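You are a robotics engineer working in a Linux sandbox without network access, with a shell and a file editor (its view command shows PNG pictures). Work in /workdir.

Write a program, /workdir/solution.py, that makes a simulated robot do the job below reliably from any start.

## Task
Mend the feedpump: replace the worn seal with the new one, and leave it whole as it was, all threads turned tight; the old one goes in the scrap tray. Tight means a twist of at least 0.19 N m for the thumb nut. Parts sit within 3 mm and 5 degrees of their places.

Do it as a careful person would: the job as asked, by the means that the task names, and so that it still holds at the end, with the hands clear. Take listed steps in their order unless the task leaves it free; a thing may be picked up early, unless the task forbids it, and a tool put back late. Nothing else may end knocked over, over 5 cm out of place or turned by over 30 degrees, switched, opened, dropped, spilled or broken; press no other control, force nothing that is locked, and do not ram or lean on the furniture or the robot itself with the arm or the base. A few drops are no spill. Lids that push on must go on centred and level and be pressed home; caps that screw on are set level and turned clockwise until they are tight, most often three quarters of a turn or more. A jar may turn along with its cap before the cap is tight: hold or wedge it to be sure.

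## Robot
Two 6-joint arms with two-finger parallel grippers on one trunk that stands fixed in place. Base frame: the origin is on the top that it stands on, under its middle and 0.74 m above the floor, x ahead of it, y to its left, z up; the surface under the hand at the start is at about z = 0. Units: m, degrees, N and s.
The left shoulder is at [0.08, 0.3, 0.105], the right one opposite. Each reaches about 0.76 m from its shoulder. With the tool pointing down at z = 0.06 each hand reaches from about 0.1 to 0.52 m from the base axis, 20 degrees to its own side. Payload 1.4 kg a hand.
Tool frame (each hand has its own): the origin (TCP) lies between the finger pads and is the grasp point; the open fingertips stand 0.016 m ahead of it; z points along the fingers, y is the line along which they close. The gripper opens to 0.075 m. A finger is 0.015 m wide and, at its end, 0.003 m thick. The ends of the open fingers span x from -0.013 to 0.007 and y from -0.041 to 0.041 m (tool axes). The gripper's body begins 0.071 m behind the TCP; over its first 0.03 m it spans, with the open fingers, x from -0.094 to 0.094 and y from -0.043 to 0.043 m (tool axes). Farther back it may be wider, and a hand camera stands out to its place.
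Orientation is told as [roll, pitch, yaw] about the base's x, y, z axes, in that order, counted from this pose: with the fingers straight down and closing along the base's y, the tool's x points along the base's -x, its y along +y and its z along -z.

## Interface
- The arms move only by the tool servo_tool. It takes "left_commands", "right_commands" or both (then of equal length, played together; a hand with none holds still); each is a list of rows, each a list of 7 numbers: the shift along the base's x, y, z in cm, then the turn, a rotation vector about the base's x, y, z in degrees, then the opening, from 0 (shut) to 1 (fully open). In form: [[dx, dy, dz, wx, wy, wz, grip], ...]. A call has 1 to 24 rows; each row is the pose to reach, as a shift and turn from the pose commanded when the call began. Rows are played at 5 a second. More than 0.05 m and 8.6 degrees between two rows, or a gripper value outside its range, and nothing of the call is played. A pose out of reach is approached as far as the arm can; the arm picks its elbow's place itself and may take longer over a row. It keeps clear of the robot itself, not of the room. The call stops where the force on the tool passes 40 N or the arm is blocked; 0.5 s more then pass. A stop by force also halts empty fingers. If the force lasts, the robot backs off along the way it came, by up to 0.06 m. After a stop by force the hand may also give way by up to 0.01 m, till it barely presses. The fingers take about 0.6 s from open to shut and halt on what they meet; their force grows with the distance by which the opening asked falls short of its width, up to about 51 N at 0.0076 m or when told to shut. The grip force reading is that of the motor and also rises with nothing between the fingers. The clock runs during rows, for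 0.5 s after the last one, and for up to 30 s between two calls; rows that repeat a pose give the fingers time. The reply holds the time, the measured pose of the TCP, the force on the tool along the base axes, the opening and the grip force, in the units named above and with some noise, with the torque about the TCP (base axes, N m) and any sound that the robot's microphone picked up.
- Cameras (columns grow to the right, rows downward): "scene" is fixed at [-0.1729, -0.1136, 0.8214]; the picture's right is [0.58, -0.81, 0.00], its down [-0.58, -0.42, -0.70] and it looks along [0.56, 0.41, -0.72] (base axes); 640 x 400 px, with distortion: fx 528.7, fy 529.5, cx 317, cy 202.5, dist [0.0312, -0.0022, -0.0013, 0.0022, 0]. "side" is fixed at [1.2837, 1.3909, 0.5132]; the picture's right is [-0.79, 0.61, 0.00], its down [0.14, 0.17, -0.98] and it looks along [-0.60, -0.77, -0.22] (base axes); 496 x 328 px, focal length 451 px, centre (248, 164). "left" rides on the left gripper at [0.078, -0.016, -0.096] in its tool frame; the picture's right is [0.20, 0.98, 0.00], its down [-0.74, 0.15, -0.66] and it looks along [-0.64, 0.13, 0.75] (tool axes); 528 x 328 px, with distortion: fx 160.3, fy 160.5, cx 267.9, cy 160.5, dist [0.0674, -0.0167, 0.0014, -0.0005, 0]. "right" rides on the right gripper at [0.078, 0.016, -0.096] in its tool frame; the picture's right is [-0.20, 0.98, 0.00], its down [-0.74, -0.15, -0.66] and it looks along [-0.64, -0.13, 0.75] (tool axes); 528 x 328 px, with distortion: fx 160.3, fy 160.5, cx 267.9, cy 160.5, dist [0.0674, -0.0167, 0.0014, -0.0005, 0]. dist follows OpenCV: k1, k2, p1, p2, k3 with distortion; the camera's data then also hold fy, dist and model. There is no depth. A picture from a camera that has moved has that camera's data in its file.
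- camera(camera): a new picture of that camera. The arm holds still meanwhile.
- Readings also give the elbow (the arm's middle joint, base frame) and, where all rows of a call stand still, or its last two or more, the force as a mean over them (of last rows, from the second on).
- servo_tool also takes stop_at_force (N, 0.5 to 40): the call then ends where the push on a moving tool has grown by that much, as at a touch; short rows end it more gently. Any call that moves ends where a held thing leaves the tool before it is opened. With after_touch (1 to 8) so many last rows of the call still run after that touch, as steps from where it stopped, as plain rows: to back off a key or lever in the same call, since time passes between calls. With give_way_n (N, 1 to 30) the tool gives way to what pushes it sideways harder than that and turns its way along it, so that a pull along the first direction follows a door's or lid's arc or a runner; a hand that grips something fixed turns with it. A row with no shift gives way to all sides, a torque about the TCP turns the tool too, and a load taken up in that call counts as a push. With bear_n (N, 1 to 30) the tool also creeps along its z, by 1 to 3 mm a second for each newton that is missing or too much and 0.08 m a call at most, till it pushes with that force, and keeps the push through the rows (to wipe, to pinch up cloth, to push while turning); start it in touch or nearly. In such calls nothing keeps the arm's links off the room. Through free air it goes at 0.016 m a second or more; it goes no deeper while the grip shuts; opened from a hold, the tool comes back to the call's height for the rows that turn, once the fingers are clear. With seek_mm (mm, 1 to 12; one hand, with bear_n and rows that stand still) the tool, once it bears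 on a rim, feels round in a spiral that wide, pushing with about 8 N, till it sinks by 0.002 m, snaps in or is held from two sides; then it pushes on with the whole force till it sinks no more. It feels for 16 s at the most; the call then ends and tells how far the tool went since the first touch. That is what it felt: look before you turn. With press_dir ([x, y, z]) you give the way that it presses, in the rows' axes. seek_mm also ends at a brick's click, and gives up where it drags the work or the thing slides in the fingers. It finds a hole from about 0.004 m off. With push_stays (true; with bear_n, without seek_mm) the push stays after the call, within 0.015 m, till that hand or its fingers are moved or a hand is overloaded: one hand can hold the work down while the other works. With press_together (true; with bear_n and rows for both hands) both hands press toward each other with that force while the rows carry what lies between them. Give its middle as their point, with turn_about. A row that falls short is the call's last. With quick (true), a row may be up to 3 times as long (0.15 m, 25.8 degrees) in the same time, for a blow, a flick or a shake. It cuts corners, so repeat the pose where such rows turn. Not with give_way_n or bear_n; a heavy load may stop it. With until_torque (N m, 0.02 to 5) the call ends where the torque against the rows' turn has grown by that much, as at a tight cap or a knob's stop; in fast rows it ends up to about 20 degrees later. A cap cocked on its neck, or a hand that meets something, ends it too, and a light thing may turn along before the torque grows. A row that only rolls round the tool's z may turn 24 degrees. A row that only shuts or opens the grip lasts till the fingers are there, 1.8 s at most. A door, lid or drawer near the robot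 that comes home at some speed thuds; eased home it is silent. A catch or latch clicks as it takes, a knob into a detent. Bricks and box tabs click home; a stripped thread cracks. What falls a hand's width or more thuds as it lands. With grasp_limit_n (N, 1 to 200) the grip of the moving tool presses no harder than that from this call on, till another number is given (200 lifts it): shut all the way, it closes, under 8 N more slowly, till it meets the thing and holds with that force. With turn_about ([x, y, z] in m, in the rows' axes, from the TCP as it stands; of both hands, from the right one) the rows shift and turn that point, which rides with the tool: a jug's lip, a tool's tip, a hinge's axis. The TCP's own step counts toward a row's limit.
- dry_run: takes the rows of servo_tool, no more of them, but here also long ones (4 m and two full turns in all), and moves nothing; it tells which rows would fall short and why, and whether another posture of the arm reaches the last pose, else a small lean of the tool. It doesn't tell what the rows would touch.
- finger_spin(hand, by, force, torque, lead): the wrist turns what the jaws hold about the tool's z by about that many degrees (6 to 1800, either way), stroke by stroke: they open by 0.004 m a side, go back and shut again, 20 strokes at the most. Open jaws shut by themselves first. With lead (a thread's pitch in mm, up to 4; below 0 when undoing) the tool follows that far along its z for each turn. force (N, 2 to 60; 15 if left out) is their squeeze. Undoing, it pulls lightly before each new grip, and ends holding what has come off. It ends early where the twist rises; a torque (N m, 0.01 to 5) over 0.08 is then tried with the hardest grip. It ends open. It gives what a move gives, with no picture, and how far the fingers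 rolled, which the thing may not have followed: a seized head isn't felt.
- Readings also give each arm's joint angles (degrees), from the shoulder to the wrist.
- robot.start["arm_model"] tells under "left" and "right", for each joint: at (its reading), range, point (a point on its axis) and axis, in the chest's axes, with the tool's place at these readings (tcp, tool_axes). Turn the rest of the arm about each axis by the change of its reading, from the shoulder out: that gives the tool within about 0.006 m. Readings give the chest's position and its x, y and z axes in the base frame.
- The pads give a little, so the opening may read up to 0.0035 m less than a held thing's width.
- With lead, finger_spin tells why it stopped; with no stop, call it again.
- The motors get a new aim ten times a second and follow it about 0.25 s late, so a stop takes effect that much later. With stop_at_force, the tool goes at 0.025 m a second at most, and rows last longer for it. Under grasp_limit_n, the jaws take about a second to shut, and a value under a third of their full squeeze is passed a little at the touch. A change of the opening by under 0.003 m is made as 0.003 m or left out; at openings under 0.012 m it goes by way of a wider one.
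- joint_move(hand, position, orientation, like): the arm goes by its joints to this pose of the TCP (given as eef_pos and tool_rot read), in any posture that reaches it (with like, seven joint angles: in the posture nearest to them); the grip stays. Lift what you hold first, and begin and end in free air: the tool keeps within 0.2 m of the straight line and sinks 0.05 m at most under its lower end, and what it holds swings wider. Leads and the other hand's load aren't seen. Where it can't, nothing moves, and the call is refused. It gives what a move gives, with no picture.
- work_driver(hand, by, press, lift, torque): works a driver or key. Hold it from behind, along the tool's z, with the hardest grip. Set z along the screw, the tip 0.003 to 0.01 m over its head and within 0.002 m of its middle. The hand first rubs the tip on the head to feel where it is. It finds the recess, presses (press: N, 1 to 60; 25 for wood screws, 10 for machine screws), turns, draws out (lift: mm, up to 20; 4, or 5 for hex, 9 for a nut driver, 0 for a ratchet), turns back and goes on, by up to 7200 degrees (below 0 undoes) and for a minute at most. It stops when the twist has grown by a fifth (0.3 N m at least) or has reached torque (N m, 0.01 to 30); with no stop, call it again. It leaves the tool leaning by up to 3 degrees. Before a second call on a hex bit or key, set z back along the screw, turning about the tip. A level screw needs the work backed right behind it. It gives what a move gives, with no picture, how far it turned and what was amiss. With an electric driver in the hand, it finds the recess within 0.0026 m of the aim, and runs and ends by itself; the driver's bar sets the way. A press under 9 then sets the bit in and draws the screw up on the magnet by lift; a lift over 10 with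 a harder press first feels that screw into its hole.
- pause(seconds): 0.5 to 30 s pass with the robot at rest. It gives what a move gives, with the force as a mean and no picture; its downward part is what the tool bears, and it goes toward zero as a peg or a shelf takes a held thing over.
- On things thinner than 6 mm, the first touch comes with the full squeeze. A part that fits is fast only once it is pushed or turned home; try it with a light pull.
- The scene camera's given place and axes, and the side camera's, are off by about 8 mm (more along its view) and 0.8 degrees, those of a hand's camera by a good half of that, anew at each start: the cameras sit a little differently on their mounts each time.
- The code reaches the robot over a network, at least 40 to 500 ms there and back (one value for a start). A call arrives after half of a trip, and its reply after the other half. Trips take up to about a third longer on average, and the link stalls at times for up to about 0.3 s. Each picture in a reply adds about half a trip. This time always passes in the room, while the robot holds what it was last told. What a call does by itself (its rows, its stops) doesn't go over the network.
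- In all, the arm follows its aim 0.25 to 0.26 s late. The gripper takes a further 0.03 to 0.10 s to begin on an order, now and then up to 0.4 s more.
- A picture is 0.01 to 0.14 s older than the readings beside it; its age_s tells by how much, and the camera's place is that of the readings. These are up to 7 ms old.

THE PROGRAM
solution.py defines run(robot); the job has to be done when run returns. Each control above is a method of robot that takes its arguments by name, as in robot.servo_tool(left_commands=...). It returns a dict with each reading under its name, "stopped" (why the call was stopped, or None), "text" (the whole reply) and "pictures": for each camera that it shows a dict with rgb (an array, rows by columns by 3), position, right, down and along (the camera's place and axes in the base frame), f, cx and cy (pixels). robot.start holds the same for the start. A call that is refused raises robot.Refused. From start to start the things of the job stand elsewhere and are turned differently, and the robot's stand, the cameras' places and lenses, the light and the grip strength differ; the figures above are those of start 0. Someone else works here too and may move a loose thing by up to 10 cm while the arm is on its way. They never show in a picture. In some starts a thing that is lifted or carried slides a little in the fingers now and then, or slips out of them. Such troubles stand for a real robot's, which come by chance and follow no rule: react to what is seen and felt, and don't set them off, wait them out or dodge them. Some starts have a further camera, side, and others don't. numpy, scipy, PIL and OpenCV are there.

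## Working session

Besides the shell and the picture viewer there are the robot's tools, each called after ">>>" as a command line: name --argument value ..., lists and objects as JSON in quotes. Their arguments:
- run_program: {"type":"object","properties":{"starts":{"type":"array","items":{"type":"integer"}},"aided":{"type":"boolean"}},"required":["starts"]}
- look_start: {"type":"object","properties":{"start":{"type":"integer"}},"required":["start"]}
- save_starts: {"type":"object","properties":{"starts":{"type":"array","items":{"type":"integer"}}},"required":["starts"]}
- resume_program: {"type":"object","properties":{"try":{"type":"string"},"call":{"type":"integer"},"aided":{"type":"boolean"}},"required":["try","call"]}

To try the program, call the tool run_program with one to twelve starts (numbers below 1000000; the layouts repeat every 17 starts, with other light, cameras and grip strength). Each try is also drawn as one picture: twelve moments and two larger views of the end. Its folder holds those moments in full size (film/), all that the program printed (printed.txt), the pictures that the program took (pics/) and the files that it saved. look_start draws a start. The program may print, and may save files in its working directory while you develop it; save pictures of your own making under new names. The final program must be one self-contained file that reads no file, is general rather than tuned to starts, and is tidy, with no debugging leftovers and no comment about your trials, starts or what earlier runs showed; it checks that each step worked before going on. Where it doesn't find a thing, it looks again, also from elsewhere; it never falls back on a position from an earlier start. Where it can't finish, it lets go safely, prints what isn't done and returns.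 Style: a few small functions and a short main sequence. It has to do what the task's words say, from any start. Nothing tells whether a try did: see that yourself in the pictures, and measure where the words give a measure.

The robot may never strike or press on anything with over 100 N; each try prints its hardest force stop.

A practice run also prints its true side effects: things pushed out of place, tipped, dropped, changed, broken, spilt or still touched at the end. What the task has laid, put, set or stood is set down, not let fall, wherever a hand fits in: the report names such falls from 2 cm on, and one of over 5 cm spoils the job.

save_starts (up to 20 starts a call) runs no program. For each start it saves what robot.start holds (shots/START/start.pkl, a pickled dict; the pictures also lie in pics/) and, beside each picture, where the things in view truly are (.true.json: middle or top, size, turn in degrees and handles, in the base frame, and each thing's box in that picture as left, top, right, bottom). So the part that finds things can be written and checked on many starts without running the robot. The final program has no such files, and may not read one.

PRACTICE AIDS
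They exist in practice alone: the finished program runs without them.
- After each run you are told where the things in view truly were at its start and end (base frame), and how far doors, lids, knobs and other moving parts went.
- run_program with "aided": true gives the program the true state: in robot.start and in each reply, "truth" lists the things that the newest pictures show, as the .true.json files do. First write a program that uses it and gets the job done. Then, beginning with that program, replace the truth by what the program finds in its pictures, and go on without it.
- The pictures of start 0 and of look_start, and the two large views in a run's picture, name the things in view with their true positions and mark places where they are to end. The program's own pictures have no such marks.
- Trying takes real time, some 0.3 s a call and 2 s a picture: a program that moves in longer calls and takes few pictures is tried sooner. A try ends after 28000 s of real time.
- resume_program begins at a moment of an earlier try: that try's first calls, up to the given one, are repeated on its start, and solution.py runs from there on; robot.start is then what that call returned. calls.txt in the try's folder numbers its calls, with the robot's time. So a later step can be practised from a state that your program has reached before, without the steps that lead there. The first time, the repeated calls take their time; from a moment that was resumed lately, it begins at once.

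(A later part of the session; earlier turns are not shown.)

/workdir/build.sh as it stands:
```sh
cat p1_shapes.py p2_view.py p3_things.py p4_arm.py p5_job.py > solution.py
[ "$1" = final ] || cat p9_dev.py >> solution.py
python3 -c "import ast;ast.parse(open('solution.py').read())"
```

```bash
cd /workdir; sed -n 266,522p p5_job.py
```

```text
            tool = next((T for T in tools if arm.margin(T) > 1 and self.clearance(arm.angles_for(T)) > 12), None)
            if tool is not None and self.route(tool, 4):
                self.travel(tool)
                view = self.look()
                seen, share = self.fit_pump(view, pump.at)
                yield self.frame(view, pump.at @ inv(seen) @ arm.tool) if self.shows_pump(view, seen, share) else view

    def rank(self, thing, leads, views):
        """The poses of these leads, each scored by the three pictures that show it best. Each lead keeps its evidence."""
        for (k, view), (T, _, signs) in product(enumerate(views), leads):
            if len(signs) == k:
                signs.append(self.evidence(view, thing, *follow(view, thing.solids, T, freedom(2, 1.5, thing.middle))))
        return [(T, weight * sum(sorted(signs)[-3:])) for T, weight, signs in leads]

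    def hunt(self, thing, near, views=(), within=60):
        """Looks for a thing, first near a place and then all round the pump, till pictures from close by agree on its pose."""
        place, seen, leads, visited = near[:3, 3], [], [], []
        places = [place, place + 55 * unit((place - self.arm.chain.shoulder) * (1, 1, 0)), *carry(self.pump.at, ROUND_THE_PUMP)]
        thing.at, thing.last_at = None, near
        while places and len(visited) < 15:
            visited.append(pose(places.pop(0)))
            for view in views or self.lookouts(visited[-1][:3, 3]):
                seen.append(view)
                leads += [(T, usual / (1 + (apart(T, near) / 600) ** 2), []) for T, _, usual in self.sightings(view, thing, near)]
            views, ranked = (), self.rank(thing, leads, seen)
            T, score = best(ranked, (near, 0))
            far, promise = best([one for one in ranked if all(apart(one[0], U) > within for U in visited)], (near, 0))
            if score > max(promise, 1.3):
                flips = [pose(thing.middle, turn) @ pose(-thing.middle) for turn in (0 * Z, *(180 * np.eye(3)))]
                if thing in (self.head, self.bar):
                    T = likeliest(seen, thing.solids, [T @ flip for flip in flips if thing is self.head or (T @ flip)[2, 2] > -0.3])
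                thing.at = T if self.askew(thing, T) else self.laid(thing, T)
                return
            if promise > 0.8:
                places.insert(0, far[:3, 3])
        raise Setback(f"the {thing.name} is nowhere to be seen")

    def check(self, thing, view, mm):
        """Corrects the place of a thing on the bench, if the picture shows it there."""
        ways = level(freedom((mm, mm, 0)) if len(thing.turns) == 1 else freedom((mm, mm, mm / 3), 2 * Z), thing.at)
        starts = [pose((x, y, 0)) @ thing.at for x, y in product((0, -mm, mm), repeat=2)]
        fits = find(view, thing.solids, starts, ways) + [follow(view, thing.solids, T, ways / 3) for T in starts]
        T, share = best((T, share * max(self.tint(view, thing, T), 0 if thing.round else 0.6)) for T, share in fits)
        there = share > 0.85 * thing.least_fit and apart(T, thing.at) < 3 * mm
        if there:
            thing.at = T
        return there

    def look_at(self, thing, mm):
        """Tells whether a thing is still about where it was, and if not, finds it."""
        was = thing.at
        if not self.check(thing, self.look(), mm):
            self.hunt(thing, was)
            return False
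        return apart(thing.at, was) < 12

    def elbow_room(self, angles):
        """The free space between the pump and the arm's two long links."""
        _, shoulder, elbow, wrist, *_ = self.arm.chain.joints(angles)[0]
        bones = carry(inv(self.pump.at), np.vstack([np.linspace(shoulder, elbow, 12), np.linspace(elbow, wrist, 12)]))
        return min(solid.gap(bones) for solid in self.pump.solids) - ARM_RADIUS

    def clearance(self, angles):
        """The room round the hand and the arm at these joint angles, also over the bench."""
        hand = self.hand(self.arm.pose_at(angles), max(self.arm.width, self.arm.opening))
        return min(self.room(hand), self.elbow_room(angles), *(lowest(*piece) for piece in hand))

    def route(self, goal, room):
        """The lowest way to a goal that leaves this room: how far it rises at both ends, and the joint angles between."""
        arm = self.arm
        ends = arm.pose_at(arm.aim), goal
        heights = np.array([T[2, 3] for T in ends])

        @cache
        def stop(end, lift):
            angles = arm.angles_for(arm.leaned(raised(ends[end], lift)))
            return angles if arm.chain.margin(angles) > -1 and self.clearance(angles) > room else None

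        for up, over in sorted(product(LIFTS, repeat=2), key=lambda lifts: sum(lifts) + 2 * max(lifts + heights)):
            first, last = stop(0, up), stop(1, over)
            if first is not None and last is not None:
                span = difference(arm.pose_at(last), arm.pose_at(first))
                checks = np.linspace(first, last, int(max(norm(span[:3]) / 7, abs(last - first).max() / 2)) + 2)
                if all(self.clearance(angles) > room for k in (2, 0, 1, 3) for angles in checks[k::4]):
                    return up, over, list(np.linspace(first, last, int(max(norm(span[:3]) / self.pace, abs(last - first).max() / 7.5)) + 2))
        return None

    def go(self, goal, room):
        """Goes up, across and down to the goal. Tells whether there was a way."""
        arm, route = self.arm, self.route(goal, room) or self.route(goal, 4)
        if route:
            up, over, way = route
            if up:
                arm.move(arm.pose_at(way[0]), self.pace)
            arm.play(way[1:])
            if over:
                arm.move(goal, self.pace)
        return bool(route)

    def over_pump(self, back, height=CLEAR_HEIGHT, swing=0):
        """The hand over the pump, drawn back by so much toward its shoulder."""
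        arm, middle = self.arm, self.pump.at[:3, 3]
        return arm.leaned(arm.above(middle + back * unit(arm.chain.shoulder - middle), height, swing))

    def travel(self, goal, room=12):
        """Goes to the goal; by way of the pump where there is no straight way."""
        if not (self.go(goal, room) or self.go(self.over_pump(20), room) and self.go(goal, room)):
            raise Setback("the hand finds no clear way")

    def comfort(self, part, at, grip, opening, lift):
        """How well a grip on a part at this pose suits: room round the hand, joint travel left and a free view. At most 0."""
        arm, tool = self.arm, at @ grip
        angles = arm.angles_for(tool)
        reach = min(arm.chain.margin(angles), arm.margin(raised(tool, lift)) + 4)
        if reach < 1 or self.elbow_room(angles) < 4:
            return -99
        room = self.finger_room(part, at, grip, opening)
        eye = carry(inv(self.pump.at) @ tool, arm.mount[:3, 3])
        top = carry(inv(self.pump.at) @ at, [(0, 0, part.height)])
        missed = sum(norm(difference(tool, T)) < 20 for T in part.misses)
        return min(room - 6, 0) + min(room - 15, 0) / 15 + min(reach - 10, 0) / 3 - 3 * hidden(top, eye, PUMP)[0] - 3 * missed - abs(angles - arm.aim)[5] / 400

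    def best_turn(self, part, at, grip, lift):
        """The pose at which to put a part down, turned as suits the hand if the part is round; and how well that suits."""
        options = [at @ pose(turn=Z * turn) for turn in (range(0, 360, 15) if part.round else [0])]
        return best((T, self.comfort(part, T, grip, part.width + 12, lift)) for T in options)

    def best_seating(self, part, grip):
        return self.best_turn(part, self.pump.at @ part.seat, grip, part.post - part.seat[2, 3])

    def best_grip(self, part, at, rise, lift):
        """The grip for a part at this pose that also serves at its seat, and the shift sideways that leaves most room."""
        options = []
        for lean in part.leans:
            for turn in range(0, 360, 15 if part.round else 180):
                grip = part.grip(lean, turn, rise)
                if turn == 0 or not part.round:
                    later = self.best_seating(part, grip)[1]
                options += [(T, self.comfort(part, at, T, part.width + 12, lift) + later / 3 - lean / 20 - abs(side) / 3)
                            for side in (0, -3.5, 3.5) for T in [grip @ pose(Y * side)]]
            grip, score = best(options)
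            if score > -0.7 - lean / 20:
                break
        return grip

    def righting_grips(self, part):
        """Grips for a part that lies askew or cramped: each with its lean, the opening that it needs, and how well it suits."""
        alongs, depths = ([0], [3]) if part.round else ([-27, 0, 27], [3, 12] if part is self.head else [3])
        for along, depth, turn, side, lean in product(alongs, depths, range(0, 360, 15), (0, -3, 3), (-20, 0, 20, 38)):
            spot = part.at @ pose(part.middle + X * along)
            grip = inv(part.at) @ upright(spot, spot[2, 3] - depth) @ pose(turn=Z * turn) @ pose((-part.hold, side, 0)) @ part.grip(lean)
            skew = abs(grip[2, 1]) if part.round else norm(grip[[0, 2], 1])
            opening, squared = min(part.width + 12 + part.height * skew, FULL_OPENING), part.squared(grip)
            if skew < 0.65 and abs(grip[0, 1]) < 0.2 + part.round and lowest(gripper(0), part.at @ grip) > 0:
                if all(gap_between(gripper(part.width + 6), squared, [solid], np.eye(4)) > 1 for solid in part.solids[1:]):
                    score = 3 * self.comfort(part, part.at, grip, opening, 30) - 20 * skew - abs(side) - (abs(along) + abs(lean)) / 20
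                    yield grip, lean, opening, score + depth / 4

    def righting(self, part):
        """The best of those grips, its opening, and the part's pose on the bench once the hand has changed its lean."""
        options = []
        for (grip, lean, opening, score), other in product(self.righting_grips(part), (-60, -42, -20, 0, 20, 40, 60)):
            squared = part.squared(grip)
            rest = part.grip(other) @ inv(squared)
            rest = inv(upright(rest, min(lowest(part.solids, rest), lowest(gripper(0), rest @ squared)))) @ rest
            if score > -200 and lowest(part.solids, rest) < 10:
                rolls_left = sum(tilt(rest) > balance for balance in BALANCE_TILTS)
                options.append(((grip, opening, rest), score - 25 * rolls_left - tilt(rest) / 4 - abs(other) / 20))
        choice = best(options, (None, 0))[0]
        return choice if choice and self.finger_room(part, part.at, *choice[:2]) > -1 else None

    def free_spot(self, part):
        """A clear place on the bench, on an arc beside and before the pump, where the held part can be put down."""
        known = [thing for thing in self.things + self.obstacles if thing.at is not None]
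        spots = sorted(product(range(-240, 241, 20), range(-200, 21, 20), [0]), key=lambda spot: abs(norm(spot) - 145))
        for turn, spot in product(sorted(range(-150, 181, 30), key=abs), spots):
            at = self.pump.at @ pose(spot, Z * turn)
            if all(gap_between(part.solids, at @ self.rest, thing.solids, thing.at) > thing.berth for thing in known):
                at, comfort = self.best_turn(part, at, self.rest @ self.grip, 40)
                if comfort > -1 and self.room(self.hand(raised(at @ self.rest @ self.grip, 130), FULL_OPENING)) > 20:
                    return at @ self.rest
        raise Setback(f"there is no room for the {part.name}")


# ---------------------------------------------------------------- the job

TURNING_HEIGHT, SWEEP, CLEAR_OF_NUT, ON_NUT = 132, 105, 45, 20
SNUG, TIGHT, LOOSENING = 0.2, (0.35, 0.28), 1.0
FEELING = [(0, 0), (0, 0), (1.5, 0), (-1.5, 0), (0, 1.5), (0, -1.5)]


class Job(Bench):
    def begin(self):
        """Picks the arm, and finds the pump, the tray and the new seal."""
        self.spot_pump()
        self.arm, other = sorted(self.arms, key=lambda arm: norm(arm.chain.shoulder - self.pump.at[:3, 3]))
        self.obstacles = [self.leaflet, Thing("mast", MAST, at=np.eye(4)), Thing("other hand", gripper(FULL_OPENING), at=other.tool),
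                          *(Thing("foot", ROBOT_FOOT, at=pose(arm.chain.shoulder)) for arm in self.arms)]
        self.arm.rise(CLEAR_HEIGHT - self.arm.tool[2, 3])
        if self.arm.find_mount() < GOOD_FIT:
            raise Setback("the hand camera does not see its fingers well")
        views = self.measure_pump()
        self.find_leaflet(views)
        for thing in (self.tray, self.new_seal):
            self.hunt(thing, self.pump.at, views, within=500)

    def approach(self, tool, opening):
        self.arm.opening = opening
        self.travel(tool)
        self.arm.settle(tool, 2)

    def hold(self, part, at, slack=3):
        """Shuts the fingers on a part at this pose."""
        arm = self.arm
        arm.shut()
        if not -3 < arm.width + 1 - part.width < slack:
            if arm.width < part.width or not self.on_post(part, at):
                self.lose(part, at, may_hang=at[2, 3] > BLOCK_TOP - 5)
            part.misses.append(arm.tool)
            arm.open(max(arm.width, part.width) + 12)
            raise Setback(f"the fingers missed the {part.name}")
        self.held, self.grip, self.rest = part, part.squared(inv(at) @ arm.tool), np.eye(4)
        self.remove(part)

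    def lift(self):
        """Takes up the held part's weight, then lifts it straight off the posts. If it jams on them, sets it back."""
        arm, part, start = self.arm, self.held, self.arm.tool
        foot = lowest(part.solids, self.held_at())
        for height in sorted({12, max(part.post + 12 - foot, 12)}) if foot > BLOCK_TOP - 5 else [20]:
            goal = arm.leaned(raised(start, height))
            arm.move(goal, pace=8)
            lag = (goal - arm.tool)[2, 3]
            if height > 20 and lag > 15:
                arm.ease(start, pace=8)
                raise Setback(f"the {part.name} jams on the way up")
            if lag > 5:
                arm.settle(goal, 3)
        self.still_held()

    def slipped(self):
        return self.held and self.arm.width < self.held.width - 5

    def still_held(self):
        if self.slipped():
            raise Setback(f"the {self.held.name} slipped from the fingers")

    def bring(self, at):
        """Carries the held part to above a place, and looks whether it has slid down in the fingers on the way."""
        arm, part = self.arm, self.held
        slides = np.arange(0, part.height - 10, 6)
        self.travel(arm.leaned(raised(at @ self.grip, 10 + max(slides, default=0))))
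        self.still_held()
        if len(slides) > 1:
            view, ways = self.look(), freedom((2, 1, 3), (1, 3, 1))
            view.screens = view.screens[:1]
            fits = [follow(view, part.solids, raised(self.held_at(), -slide), ways) for slide in slides]
            seen, share = best(fits)
```

```bash
cd /workdir; ls runs | tail -4; ls runs/038*; cat tmp/L.sh tmp/S.sh; cat tmp/x4.py
```

```text
037_start304
038_start255
038_start257
038_start287
runs/038_start255:
calls.txt
film
film.png
log.txt
pics
pics.pkl
printed.txt
solution.py

runs/038_start257:
calls.txt
film
film.png
log.txt
pics
pics.pkl
printed.txt
solution.py

runs/038_start287:
calls.txt
film
film.png
log.txt
pics
pics.pkl
printed.txt
solution.py
# usage: L.sh run fromcall tocall [cut]
awk -v a=$2 -v b=$3 '{ if ($1 ~ /^[0-9]+$/) n=$1; if (n>=a && n<=b) print }' /workdir/runs/$1/log.txt | sed 's/approach\///; s/settle\/ease/settle/; s/look\/look//; s/; the commanded pose is now the measured one//; s/   */ /g' | grep -vE "${5:-zzzz}" | cut -c1-${4:-170}
# summary of a batch: S.sh 019
for d in /workdir/runs/$1_start*; do echo "-- $(basename $d) $(tail -1 $d/log.txt)"; awk '{ if ($1 ~ /^[0-9]+$/) n=$1; if ($1=="====") k=$3; if (k>0 && ($1=="INJECT" || $2=="righting" || $1=="PRINT" || $2=="hunt" || $0 ~ /check .* False/ || $0 ~ /out of reach, app/ || $0 ~ /REFUSED/) && $0 !~ /Not done|whole again|injected/) print k, n, $0 }' $d/log.txt | sed 's/   */ /g' | cut -c1-${2:-130} | uniq -f2 | head -${3:-8}; done
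def experiment(j):
    _attempt(j,'begin',j.begin,j.recover); arm=j.arm
    for part in (*j.nuts,j.bar):
        if not _attempt(j,'aside',partial(j.put_aside,part),j.recover): return
    for cycle,tilt_by in enumerate([0,None,None,5,None]):
        armed=[tilt_by is not None]
        log('==== cycle',cycle,tilt_by)
        def step():
            if armed[0]:
                armed[0]=False; j.free(j.head); start=arm.tool; goal=arm.leaned(raised(start,76))
                if tilt_by:
                    ax=j.pump.at[:3,0]*tilt_by; goal=moved(goal,np.r_[0,0,0,ax])
                arm.move(goal,pace=8)
                if (goal-arm.tool)[2,3]>15:
                    arm.ease(start,pace=8); raise Setback('jam')
                arm.settle(arm.leaned(raised(start,76)),3)
            else: j.take(j.head)
        if not _attempt(j,'lift',step,j.recover): return
        if cycle<4 and not _attempt(j,'fit',partial(j.fit,j.head),j.recover): return
    j.put_aside(j.head); j.take(j.collar)
experiment(job)
```

```bash
cd /workdir; for s in 255 257 287; do echo "--- $s"; cat runs/038_start$s/printed.txt | grep -v "^ *[0-9]" | head -20; grep -E "lift|==== |PRINT" runs/038_start$s/log.txt | sed 's/   */ /g' | cut -c1-170 | tail -32; done
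```

```text
--- 255
lift: jam
133 t395 lift/move [ 6.7 1. 158.7][ -0.5 -15.4 -179.8] F [-3 1 -3] w24.9 g51 
==== cycle 0 0
153 t442 lift/move [ 33.3 1.8 169.7][ -0.4 -19.5 -179.9] F [-2 1 -6] w39.8 g50 
==== cycle 1 None
173 t484 step/lift/move [32. -0.5 86.2][ 0.1 -19.7 -179.9] F [-2 0 -6] w39.8 g51 
174 t487 step/lift/settle/ease [32.8 0.7 85.8][ 0.5 -19.2 -179.9] F [ 0 0 -6] w39.8 g52 
175 t490 step/lift/settle/ease [33.1 0.2 92.9][ -0.1 -19.7 -179.8] F [ 2 0 -5] w39.8 g51 
176 t492 step/lift/move [ 36.8 -6.1 154.7][ 1.3 -18.7 179.8] F [-4 0 -8] w39.8 g51 
177 t493 lift/move [ 40.8 -11.9 165.5][ 2.2 -17.7 179.5] F [ 0 0 -4] w39.8 g51 
==== cycle 2 None
198 t537 step/lift/move [33.8 -0.3 85.2][ 0.5 -19.5 179.8] F [-1 1 -6] w39.8 g51 
199 t540 step/lift/settle/ease [33.5 -0.1 85.6][ 0.8 -19.2 179.9] F [ 0 1 -4] w39.8 g51 
200 t542 step/lift/settle/ease [33.7 -0.3 90.8][ 0.5 -19.4 179.8] F [ 2 1 -6] w39.8 g51 
201 t545 step/lift/settle/ease [34.1 -0.1 94.3][ 0.1 -19.6 179.7] F [ 2 1 -5] w39.8 g51 
202 t548 step/lift/move [ 35.7 -3.9 155.9][ 0.9 -19.2 179.6] F [-4 0 -8] w39.8 g51 
203 t548 lift/move [ 38.3 -7.4 165.8][ 1.5 -18.8 179.3] F [-1 0 -7] w39.8 g51 
==== cycle 3 5
PRINT lift: jam
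235 t617 step/lift/move [32. 0.3 87.8][ 0.1 -20. -180. ] F [-3 1 -6] w39.8 g51 
236 t620 step/lift/settle/ease [32.1 1.6 87.5][ 0.1 -19.6 -179.7] F [ 2 0 -4] w39.8 g51 
237 t623 step/lift/settle/ease [32.2 1. 92.5][ 0.2 -19.8 179.8] F [ 0 1 -5] w39.8 g52 
238 t625 step/lift/settle/ease [31.9 0.5 95.1][ -0.3 -20.1 -179.8] F [ 0 0 -6] w39.8 g51 
239 t628 step/lift/move [ 36.3 -5.6 155. ][ 1.2 -19.2 179.6] F [-1 0 -7] w39.8 g52 
240 t629 lift/move [ 41.4 -11.6 165.9][ 2.3 -18.1 179.1] F [-4 1 -9] w39.8 g51 
==== cycle 4 None
259 t669 step/lift/move [33. 0.1 87.9][ -0. -19.8 -180. ] F [ 1 0 -4] w39.8 g51 
260 t672 step/lift/settle/ease [33.3 0.7 87.2][ 0.5 -19.2 -179.9] F [ 0 0 -6] w39.8 g51 
261 t674 step/lift/settle/ease [33.1 0.1 93.1][ 0.2 -19.7 179.9] F [ 1 1 -4] w39.8 g51 
262 t677 step/lift/move [ 36.5 -4.6 156.4][ 1.1 -19. 179.6] F [-1 0 -7] w39.8 g51 
263 t678 <module>/experiment/lift/move [ 40.1 -9.7 166.3][ 2. -18.4 179.2] F [ 0 0 -5] w39.8 g51 
280 t721 <module>/experiment/lift/move [ 3.5 1. 109.4][ -0.1 -12. 179.7] F [ 0 0 -2] w20.7 g51 
281 t722 <module>/experiment/lift/move [ 2.6 1.2 126.5][ -0.3 -12.1 179.9] F [-1 0 -1] w20.7 g50 
--- 257
aside: stopped in row 11 (left hand): the held thing left the tool; the commanded pose is now the measured one
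64 t215 lift/move [ 27.4 -0.2 157.1][ 0. -0.1 -150.1] F [ 0 0 -2] w24.5 g58 
117 t368 lift/move [-28.5 -0.2 159.6][ -0.1 -0. -135. ] F [-3 0 -2] w24.5 g59 
131 t401 lift/move [ 8.4 -0.5 132.7][ 0.1 -14.9 -180. ] F [-2 1 -3] w24.8 g58 
132 t402 lift/move [ 8.1 -0.2 158.8][ -0.5 -15.1 -180. ] F [-1 0 -2] w24.8 g57 
PRINT aside: stopped in row 11 (left hand): the held thing left the tool; the commanded pose is now the measured one
==== cycle 0 0
220 t1009 lift/move [ 32.3 0.2 168.1][ 0. -19.8 -179.9] F [-2 1 -9] w39.8 g58 
==== cycle 1 None
237 t1043 step/lift/move [33.7 -1.6 86.5][ 0.3 -19.8 -180. ] F [ 0 0 -6] w39.8 g58 
238 t1046 step/lift/settle/ease [33.7 -0.5 88. ][ 0.6 -19.4 -180. ] F [ 0 1 -5] w39.8 g58 
239 t1048 step/lift/settle/ease [32.7 -0.4 94.2][ 0. -19.7 -179.8] F [ 0 -1 -4] w39.8 g58 
240 t1051 step/lift/move [ 34.7 -4.5 155.6][ 1.1 -19.6 179.6] F [ 0 1 -6] w39.8 g58 
241 t1052 lift/move [ 36.5 -8.5 167.7][ 1.8 -19.4 179.3] F [-2 1 -7] w39.8 g58 
==== cycle 2 None
259 t1090 step/lift/move [33.9 -1.2 86.7][ 0.4 -19.6 179.7] F [-2 3 -7] w39.8 g58 
260 t1093 step/lift/settle/ease [33.1 -0.7 87.9][ 0.7 -19.3 -179.9] F [ 1 0 -5] w39.8 g58 
261 t1096 step/lift/settle/ease [33.7 -0.8 93.9][ 0.2 -19.7 179.6] F [ 1 0 -6] w39.8 g58 
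262 t1098 step/lift/move [ 34.1 -3.8 155.8][ 1. -19.6 179.4] F [-1 1 -6] w39.8 g58 
263 t1100 lift/move [ 35.5 -7.9 166.4][ 1.6 -19.2 179.2] F [ 0 1 -8] w39.8 g58 
==== cycle 3 5
283 t1143 lift/move [ 32.8 -0.1 168.8][ -0.2 -19.8 179.7] F [ 0 1 -6] w39.8 g58 
==== cycle 4 None
303 t1186 step/lift/move [33.4 -1.5 86.6][ 0.6 -19.7 179.8] F [-1 1 -6] w39.8 g58 
304 t1189 step/lift/settle/ease [34.1 -0.5 88.4][ 0.6 -19.1 179.8] F [ 0 0 -5] w39.8 g58 
305 t1192 step/lift/settle/ease [33.7 -0.4 93.7][ 0.5 -19.5 179.8] F [ 1 -1 -5] w39.8 g57 
306 t1194 step/lift/move [ 34.5 -4.6 152.9][ 1.4 -19.4 179.6] F [-1 0 -7] w39.8 g58 
307 t1197 step/lift/settle/ease [ 34.6 -4.4 159.4][ 1. -19.5 179.6] F [ 0 0 -4] w39.8 g58 
308 t1200 step/lift/settle/ease [ 33.6 -1.4 157.4][ 0.2 -20.1 179.9] F [ 0 1 -4] w39.8 g58 
309 t1201 <module>/experiment/lift/move [ 33. -0.7 168.4][ -0.3 -20.3 -179.8] F [-1 1 -4] w39.8 g58 
327 t1244 <module>/experiment/lift/move [ -0.1 -0.6 106.4][ 0.5 0.4 -179.8] F [ 0 0 -2] w20.7 g58 
328 t1244 <module>/experiment/lift/move [ -0.2 -0.2 121.1][ 0.6 0.5 -179.9] F [-1 1 -1] w20.7 g58 
329 t1248 <module>/experiment/lift/settle/ease [ -0.5 0. 126.2][ 0.1 0.2 -179.9] F [0 0 0] w20.7 g58 
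--- 287
62 t232 lift/move [ 28.8 0.3 157.5][ -0.2 -0.1 -135.2] F [-1 -2 -2] w24.6 g57 
113 t401 lift/move [-28.2 -1.1 158.4][ -0.2 -0.3 -104.8] F [-1 -2 -4] w24.6 g57 
128 t438 lift/move [ 8.5 0.3 134. ][ -0.2 -15. -179.9] F [-1 -1 -3] w24.9 g56 
129 t440 lift/move [ 9.8 -0.7 157.6][ -0.3 -15.1 -179.9] F [-2 -2 -4] w24.9 g57 
==== cycle 0 0
149 t494 lift/move [ 32.8 1.2 172.8][ -0.7 -20.6 -179.7] F [-2 0 -7] w39.8 g57 
==== cycle 1 None
168 t537 step/lift/move [34. 0.1 87.9][ 0.2 -19.5 179.7] F [-1 0 -6] w39.8 g58 
169 t540 step/lift/settle/ease [33.5 -0.1 88. ][ 0. -19. -179.8] F [ 2 1 -5] w39.8 g57 
170 t544 step/lift/settle/ease [33.4 -0.4 94.1][ 0.1 -19.6 179.9] F [-1 -1 -5] w39.8 g57 
171 t546 step/lift/move [ 38.9 -5.3 155. ][ 1.4 -18.5 179.5] F [-1 0 -7] w39.8 g58 
172 t548 lift/move [ 45.2 -10.5 166. ][ 2.4 -17.4 179. ] F [-1 0 -5] w39.8 g57 
==== cycle 2 None
189 t588 step/lift/move [33.8 0.1 87. ][ -0.1 -19.9 179.8] F [-1 0 -7] w39.8 g57 
190 t591 step/lift/settle/ease [33.4 -0.1 87.7][ 0.2 -19.3 -180. ] F [ 2 1 -5] w39.8 g57 
191 t594 step/lift/settle/ease [33.9 0.4 92.9][ -0. -19.7 179.8] F [ 1 0 -5] w39.8 g57 
192 t597 step/lift/move [ 39.1 -5.8 155.5][ 1.2 -18.5 179.6] F [ 0 -1 -7] w39.8 g57 
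193 t598 lift/move [ 44.9 -11.6 166. ][ 2.4 -17.4 179.3] F [-1 -1 -7] w39.8 g57 
==== cycle 3 5
216 t655 lift/move [ 33.1 1.1 168.8][ -0. -19.8 -179.8] F [-2 -2 -6] w39.8 g57 
==== cycle 4 None
232 t692 step/lift/move [34.1 -0.1 87.9][ -0.1 -19.7 -179.9] F [-1 0 -8] w39.8 g57 
233 t695 step/lift/settle/ease [34. 0.3 87.7][ -0. -19. -179.6] F [ 0 1 -5] w39.8 g57 
234 t698 step/lift/settle/ease [33.9 -0.1 93.8][ 0. -19.7 -179.9] F [ 2 2 -5] w39.8 g57 
235 t701 step/lift/move [ 39.2 -5.6 155.7][ 1.2 -18.7 179.6] F [-1 -2 -7] w39.8 g58 
236 t702 <module>/experiment/lift/move [ 44.4 -10.9 165.7][ 2.2 -17.6 179.3] F [-1 -1 -7] w39.8 g57 
253 t750 <module>/experiment/lift/move [ 0.8 0.5 109.1][ -0.1 0.2 -179.9] F [-1 -1 -2] w20.7 g57 
254 t752 <module>/experiment/lift/move [ 1. 1.6 124. ][ -0.1 0.2 -180. ] F [-1 0 -3] w20.7 g57 
```

```bash
cd /workdir; cat p4_arm.py; for s in 287 255 257; do grep -B2 -A2 -E "lift/" runs/037_start$s/log.txt | grep -E "w39|w40" | sed 's/   */ /g' | cut -c1-170 | head -8; echo; done; sh tmp/L.sh 038_start287 140 150 | cut -c1-150; sh tmp/L.sh 038_start287 164 173
```

```text
# ---------------------------------------------------------------- the arm

JOINTS = [0, 1, 3, 4, 5, 6]
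SHAKE, MOST_SAG = np.array([0.8, 1.3, -1.3, 1.0, 1.0, 0.9]), 11
DROOP, MIDDLE_REACH = 0.0135, 280


class Setback(Exception):
    """Something is not as it should be, and the step has to begin again."""


class Chain:
    """The kinematics of one arm, in the base frame."""

    def __init__(self, start, hand):
        model, chest = start["arm_model"][hand], np.array(start["chest position"])
        self.at, self.range = np.array(model["at"])[JOINTS], np.array(model["range"])[JOINTS]
        self.points, self.axes = 1000 * (np.array(model["point"])[JOINTS] + chest), unit(np.array(model["axis"])[JOINTS])
        self.tool = pose(1000 * (model["tcp"] + chest))
        self.tool[:3, :3] = Rotation.from_matrix(np.array(model["tool_axes"]).T).as_matrix()
        self.shoulder = self.points[0] * (1, 1, 0)

    def joints(self, angles):
        """The joints' places and axes, and the tool's pose."""
        T, points, axes = np.eye(4), [], []
        for point, axis, angle in zip(self.points, self.axes, angles - self.at):
            points.append(carry(T, point))
            axes.append(T[:3, :3] @ axis)
            joint = pose(point, axis * angle)
            joint[:3, 3] -= joint[:3, :3] @ point
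            T = T @ joint
        return points, axes, T @ self.tool

    def forward(self, angles):
        """The tool's pose, and its shift and turn for a degree of each joint."""
        points, axes, T = self.joints(angles)
        return T, np.c_[np.cross(np.radians(axes), T[:3, 3] - points), axes].T

    def droop(self, tool, offsets):
        """How much lower the tool hangs than at middle reach: a soft shoulder gives the more, the farther the arm reaches."""
        return -DROOP * offsets[1] * (apart(tool, pose(self.shoulder)) - MIDDLE_REACH)

    def bent(self, angles, offsets):
        """The tool's pose when the joints are off their readings by these offsets."""
        tool = self.forward(angles + offsets)[0]
        return raised(tool, -self.droop(tool, offsets))

    def solve(self, goal):
        """The joint angles for a tool pose; far beyond the joints' range if there are none."""
        angles = np.array([0, 20, 80, 80, 90, 0.0])
        for _ in range(30):
            T, J = self.forward(angles)
            miss = difference(goal, T)
            if np.abs(miss).max() < 0.002:
                return angles
            step = np.linalg.solve(J.T @ J + 1e-4 * np.eye(6), J.T @ miss)
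            angles += step * min(1, 30 / np.abs(step).max())
        return np.full(6, 999.0)

    def margin(self, angles):
        """How many degrees the joints have left."""
        return min(np.min(angles - self.range[:, 0]), np.min(self.range[:, 1] - angles))


class Arm:
    """One arm. It takes true poses: `offsets` and `bias` correct its readings, `lead` makes up for its sag."""

    def __init__(self, robot, hand):
        self.robot, self.hand, self.chain = robot, hand, Chain(robot.start, hand)
        self.offsets, self.bias, self.opening = np.zeros(6), np.zeros(6), FULL_OPENING
        self.note(robot.start)
        self.start_afresh()
        self.mount = self.given_mount = inv(self.read) @ View(robot.start["pictures"][hand]).eye

    def note(self, reply):
        turn = Rotation.from_euler("xyz", reply[self.hand + "_tool_rot"], degrees=True).as_rotvec(degrees=True)
        self.read = pose(1000 * np.array(reply[self.hand + "_eef_pos"]), turn) @ DOWN
        self.angles = self.chain.solve(self.read)
        self.width, self.stopped = 1000 * reply[self.hand + "_width"], reply.get("stopped") or ""

    def start_afresh(self):
        """Takes the pose that the arm reads for the one that it was sent to."""
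        self.sent, self.aim, self.lead, self.empty_lead = self.read, self.angles, np.zeros(6), np.zeros(6)

    def pose_at(self, angles):
        return moved(self.chain.bent(angles, self.offsets), self.bias)

    def angles_for(self, tool):
        tool = moved(tool, -self.bias)
        return self.chain.solve(raised(tool, self.chain.droop(tool, self.offsets))) - self.offsets

    @property
    def tool(self):
        return self.pose_at(self.angles)

    def margin(self, tool):
        return self.chain.margin(self.angles_for(tool))

    def above(self, point, height, swing=0):
        """The upright hand over a point, turned by swing from facing away from its shoulder."""
        out = (point - self.chain.shoulder) * (1, 1, 0)
        x, y, _ = out * max(1, LEAST_REACH / norm(out))
        return pose(self.chain.shoulder + (x, y, height), Z * (np.degrees(np.arctan2(y, x)) + swing)) @ DOWN

    def leaned(self, tool, margin=2):
        """The pose, leaned about the fingertips and away from the shoulder as far as the wrist needs."""
        tip = carry(tool, FINGERTIP * Z)
        axis = np.cross(unit((tip - self.chain.shoulder) * (1, 1, 0)), Z)
        leans = (pose(tip, axis * angle) @ pose(-tip) @ tool for angle in [*range(6), *range(6, 46, 3)])
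        return next((T for T in leans if self.margin(T) > margin), tool)

    def play(self, way, openings=None, **options):
        """Runs through a list of joint angles, each with its opening."""
        if min(map(self.chain.margin, way)) < min(self.chain.margin(self.angles), 0) - 3:
            raise Setback("a pose is out of reach")
        rows, last, longest = [], self.sent, np.array([45, 8.4]) * (3 if options.get("quick") else 1)
        for angles, opening in zip(way, openings or [self.opening] * len(way)):
            step = difference(self.chain.forward(angles + self.lead)[0], last)
            n = int(max(norm(step.reshape(2, 3), axis=1) / longest)) + 1
            rows += [(moved(last, step * k / n), opening) for k in range(1, n + 1)]
            last = rows[-1][0]
        for first in range(0, len(rows), 24):
            part = rows[first:first + 24]
            commands = [np.r_[difference(T, self.sent) * (0.1, 0.1, 0.1, 1, 1, 1), opening / FULL_OPENING].tolist() for T, opening in part]
            self.note(self.robot.servo_tool(**{self.hand + "_commands": commands}, **options))
            (self.sent, self.opening), self.aim = part[-1], way[-1]
            if self.stopped:
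                self.start_afresh()
                if "until_torque" in options and ("torque" in self.stopped or "left the tool" in self.stopped):
                    return
                raise Setback(self.stopped)

    def line(self, goal, pace):
        start = self.pose_at(self.aim)
        step = difference(goal, start)
        n = int(max(norm(step[:3]) / pace, norm(step[3:]) / 8.2)) + 1
        return [self.angles_for(moved(start, step * k / n)) for k in range(1, n + 1)]

    def move(self, goal, pace=25):
        self.play(self.line(goal, pace))

    def rise(self, by):
        self.move(self.leaned(raised(self.tool, by)), pace=10)

    def back_off(self):
        """Rises into free air, where what the arm reads is again what it was told."""
        self.ease(self.leaned(raised(self.tool, 25)), pace=10)
        self.start_afresh()

    def ease(self, goal, pace=12, rests=0):
        """Goes straight to the goal and, after so many rows of rest, works the joints' friction off with a small fading shake."""
        way = self.line(goal, pace)
        self.play(way[:-1] + way[-1:] * rests + [way[-1] + SHAKE * (1 - k / 10) * (-1) ** k for k in range(11)])

    def settle(self, goal, within=1.0, pace=12):
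        """Eases to a goal in free air till the hand is there, learning how the arm sags."""
        for _ in range(4):
            self.ease(goal, pace)
            lead = self.lead + self.aim - self.angles
            if norm(self.chain.forward(self.aim)[1][:3] @ lead) > (MOST_SAG if self.opening else 3 * MOST_SAG):
                self.lead = self.empty_lead = np.zeros(6)
                raise Setback("something is in the hand's way")
            self.lead = lead
            if norm(difference(goal, self.tool)) < within:
                return

    def rub(self, goal, radius=8):
        """Circles round a goal that lies beyond what the hand touches, so that a hole finds its post."""
        ks = np.arange(24)
        radii = radius * np.minimum(1, np.minimum(0.3 + ks / 8, (24 - ks) / 4))
        self.play([self.angles_for(pose((r * np.cos(0.7 * k), r * np.sin(0.7 * k), 1)) @ goal) for k, r in zip(ks, radii)])
        self.ease(goal)

    def touch_down(self, goal, deepest=15):
        """Lowers the hand past the goal till something bears it. Gives how high above the goal that is."""
        for depth in range(5, deepest + 1, 5):
            self.ease(raised(goal, -depth), pace=5, rests=2)
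            height = (self.tool - goal)[2, 3]
            if height > 2 - depth:
                break
        return height

    def shut(self):
        self.empty_lead = self.lead
        self.play([self.aim] * 2, [0, 0])

    def open(self, opening):
        """Stops pushing, then opens the fingers."""
        self.lead = self.empty_lead if self.opening == 0 else self.lead
        self.play([self.angles] * 3, [self.opening, opening, opening])

    def look(self):
        view = View(self.robot.camera(camera=self.hand)["pictures"][self.hand])
        self.angles = self.chain.solve(view.eye @ inv(self.given_mount))
        return view

    def find_mount(self):
        """Finds where the hand camera truly sits, from the open fingers in its picture."""
        view = self.look()
        view.eye = self.given_mount
        fingers, share = find(view, finger_outline(self.width), [np.eye(4)], freedom(4, 0.3, view.eye[:3, 3]))[0]
        self.mount = inv(fingers) @ self.given_mount
        return share


class Survey:
    """Where the pump stands and how the arm's joints are off, from the sightings of the pump."""

    def __init__(self, arm, guess):
        self.arm, self.guess, self.sightings, self.values = arm, guess, [], np.r_[arm.offsets, 0, 0, 0]

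    def pump(self, values):
        return moved(self.guess, np.r_[values[6:8], 0, 0, 0, values[8]])

    def add(self, tool):
        """Takes the tool's pose in the pump's frame, as just seen. Gives the pump's pose."""
        arm = self.arm
        self.sightings.append((arm.angles, tool))

        def misses(values):
            pump = self.pump(values)
            return np.concatenate([difference(pump @ seen, arm.chain.bent(angles, values[:6])) / (0.8, 0.8, 0.8, 0.2, 0.2, 0.2)
                                   for angles, seen in self.sightings] + [values / (1, 2.5, 2.5, 2.5, 2, 2, 20, 20, 5)])
        self.values = least_squares(misses, self.values, loss="soft_l1", max_nfev=8).x
        arm.offsets = self.values[:6]
        arm.bias = difference(self.pump(self.values) @ tool, arm.chain.bent(arm.angles, arm.offsets))
        return self.pump(self.values)
144 t484 free/grasp/hold/hold/shut [32.1 0. 82.3][ 0. -20. 179.9] F [0 0 0] w39.8 g57 
145 t487 lift/move [ 37.6 -4.5 149.3][ 1.5 -18.4 179.5] F [-2 -2 -8] w39.8 g57 
146 t490 lift/settle/ease [ 38.2 -2.9 149.9][ 1.7 -17.5 179.1] F [ 0 1 -5] w39.8 g57 
147 t494 lift/settle/ease [ 33.4 -2. 155.7][ 0.4 -19.5 179.8] F [ 1 1 -5] w39.8 g57 
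148 t497 lift/settle/ease [ 32.3 0.5 159.6][ -0.1 -20. 179.8] F [ 0 0 -6] w39.8 g57 
246 t773 pick_up/hold/hold/shut [-193.9 -120.5 21.9][ -0. -20.4 179.5] F [1 1 1] w39.8 g57 
247 t774 lift/move [-182. -121.8 26.6][ 0.3 -17.2 179.3] F [ 0 -2 -6] w39.8 g57 
248 t778 lift/settle/ease [-182.1 -121.5 27.4][ 0.4 -16.6 179.3] F [ 0 0 -4] w39.8 g57 

149 t439 free/grasp/hold/hold/shut [32.1 1. 82.7][ -0.3 -19.9 -180. ] F [ 0 0 -1] w39.8 g51 
167 t540 recover/retrieve/put_right/free/grasp/hold/hold/shut [31.7 1.1 83. ][ -0.3 -20.1 -180. ] F [-1 1 0] w39.8 g51 
168 t543 recover/retrieve/put_right/lift/move [ 34.2 -2.2 151.4][ 1. -19.1 179.7] F [-3 1 -7] w39.8 g51 
169 t546 recover/retrieve/put_right/lift/settle/ease [ 36.3 -1. 150.1][ 1.4 -18.1 179.3] F [ 0 1 -3] w39.8 g51 
170 t549 recover/retrieve/put_right/lift/settle/ease [ 33.6 -0.6 156.9][ 0.1 -19.6 -180. ] F [ 1 -1 -5] w39.8 g51 
171 t552 recover/retrieve/put_right/lift/settle/ease [ 31.6 1.3 159.6][ -0.4 -19.9 -180. ] F [ 0 0 -4] w39.8 g51 
277 t855 pick_up/hold/hold/shut [-110. -122.2 16.5][ -0.3 -20.2 -179.5] F [ 0 -1 -1] w39.8 g51 
278 t856 lift/move [-101.6 -125.8 20.2][ 0.8 -18. -179.8] F [-1 0 -7] w39.8 g51 

146 t440 free/grasp/hold/hold/shut [32.9 -0.5 82.4][ 0.2 -19.9 179.9] F [-1 -1 0] w39.8 g58 
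147 t443 lift/move [ 33.8 -0.4 125.5][ 4.7 -17.8 179.4] F [ -1 4 -24] w40.5 g58 
148 t446 lift/settle/ease [ 33.8 -0.6 126. ][ 4.6 -17.5 179.4] F [ 1 2 -21] w40.1 g58 

140 t469 step/free/grasp/travel/go/move [ 32.8 -0. 134.3][ 0.3 -19.1 179.7] F [1 2 3] w51.7 g0 
141 t472 step/free/grasp/settle [ 32.2 -0.6 133.1][ 0. -19.9 180. ] F [1 0 0] w51.7 g0 
 . settle lead [-0.3 0.1 0.4 -0.5 -0.3 -0.3] miss [-0.6 0.3 0.1 -0.1 0. -0. ]
142 PIC step/free/grasp/see_pump/ | TRUTH clamp bar [-101. -102. 5. 0. 0.]
 . fit_pump 0.64 [ 1.9 1.5 1. -0. 0.1 0.2]
143 t478 step/free/grasp/settle [32.8 0.2 82.3][ 0.1 -19.9 179.9] F [0 1 0] w51.7 g0 
 . settle lead [-0.2 0. 0.4 -0.5 -0.3 -0.4] miss [ 0.1 -0.3 -0.7 -0.1 0.1 -0.1]
144 t480 step/free/grasp/hold/hold/shut [32.5 0.1 82.4][ 0. -19.9 180. ] F [2 1 0] w39.8 g57 
 . hold pump head part in tool [-23.7 -0. 30.1]
145 t483 step/move [ 38.3 -4.6 149. ][ 1.6 -18.3 179.6] F [-2 -2 -8] w39.8 g57 
146 t486 step/settle [ 37.8 -2.5 150. ][ 1.5 -17.7 179.4] F [ 1 1 -4] w39.8 g57 
147 t489 step/settle [ 34.7 -2.2 156.1][ 0.6 -19. 179.7] F [ 1 -1 -5] w39.8 g57 
148 t492 step/settle [ 32.8 0.2 160. ][ -0.3 -20.2 -179.7] F [-1 1 -6] w39.8 g57 
 . settle lead [-0.2 -0.8 -0.9 -1.7 -1. -0.1] miss [ 0.1 -0.3 1.5 0.3 -0.3 0.2]
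149 t494 lift/move [ 32.8 1.2 172.8][ -0.7 -20.6 -179.7] F [-2 0 -7] w39.8 g57 
150 t495 put_on/bring/travel/go [ 32.6 1.2 182.9][ -0.4 -20.3 -179.8] F [-1 -1 -6] w39.8 g57 
164 t528 step/free/grasp/settle [ 32.5 0.8 133. ][ -0.2 -20.3 -179.8] F [0 0 0] w52.8 g0 
 . settle lead [-0. 0.2 0.2 -0.2 -0.2 -0.1] miss [ 0.8 -0.1 -0.1 0.3 -0.2 0.1]
165 PIC step/free/grasp/see_pump/ | TRUTH pump head [ 0. 0. 82. 0. 0.]
 . fit_pump 0.63 [ 2.1 1.3 1.2 -0. 0.2 0.2]
166 t534 step/free/grasp/settle [33.3 -0.4 83.1][ 0.2 -20. 179.7] F [-1 1 0] w52.8 g0 
 . settle lead [ 0.1 0.3 0.1 -0.4 -0.1 -0.2] miss [-0.4 -0.8 0.1 0. 0.2 -0.2]
167 t536 step/free/grasp/hold/hold/shut [32.9 -0.5 83.1][ 0. -19.9 179.9] F [-1 0 0] w39.8 g57 
 . hold pump head part in tool [-23.8 -0. 30.9]
168 t537 step/lift/move [34. 0.1 87.9][ 0.2 -19.5 179.7] F [-1 0 -6] w39.8 g58 
169 t540 step/lift/settle [33.5 -0.1 88. ][ 0. -19. -179.8] F [ 2 1 -5] w39.8 g57 
170 t544 step/lift/settle [33.4 -0.4 94.1][ 0.1 -19.6 179.9] F [-1 -1 -5] w39.8 g57 
 . settle lead [-0.1 -0.8 -0.8 0.5 -0.8 0.1] miss [ 0.1 -0.5 -1. -0.3 0.1 0. ]
171 t546 step/lift/move [ 38.9 -5.3 155. ][ 1.4 -18.5 179.5] F [-1 0 -7] w39.8 g58 
172 t548 lift/move [ 45.2 -10.5 166. ][ 2.4 -17.4 179. ] F [-1 0 -5] w39.8 g57 
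173 t549 put_on/bring/travel/go [ 39.3 -5.6 182.8][ 0.9 -18.9 179.5] F [ 1 0 -5] w39.8 g58 
```

```bash
cd /workdir; echo '{}' > dev.json; sh build.sh final; mkdir -p old/v039; cp p*.py solution.py old/v039/; wc -l solution.py; grep -nE "open\(|dev\.json|truth|pickle|import " solution.py | head -30
```

```text
1535 solution.py
5:from functools import cache, lru_cache, partial
6:from itertools import product
8:import cv2
9:import numpy as np
10:from scipy.optimize import differential_evolution, least_squares
11:from scipy.spatial import ConvexHull
12:from scipy.spatial.transform import Rotation
637:    def open(self, opening):
1162:            arm.open(max(arm.width, part.width) + 12)
1205:        arm.open(arm.width + 13)
1374:        arm.open(CLEAR_OF_NUT)
1405:            arm.open(CLEAR_OF_NUT)
1471:        arm.open(np.clip(1.3 * arm.width, 38, FULL_OPENING))
```

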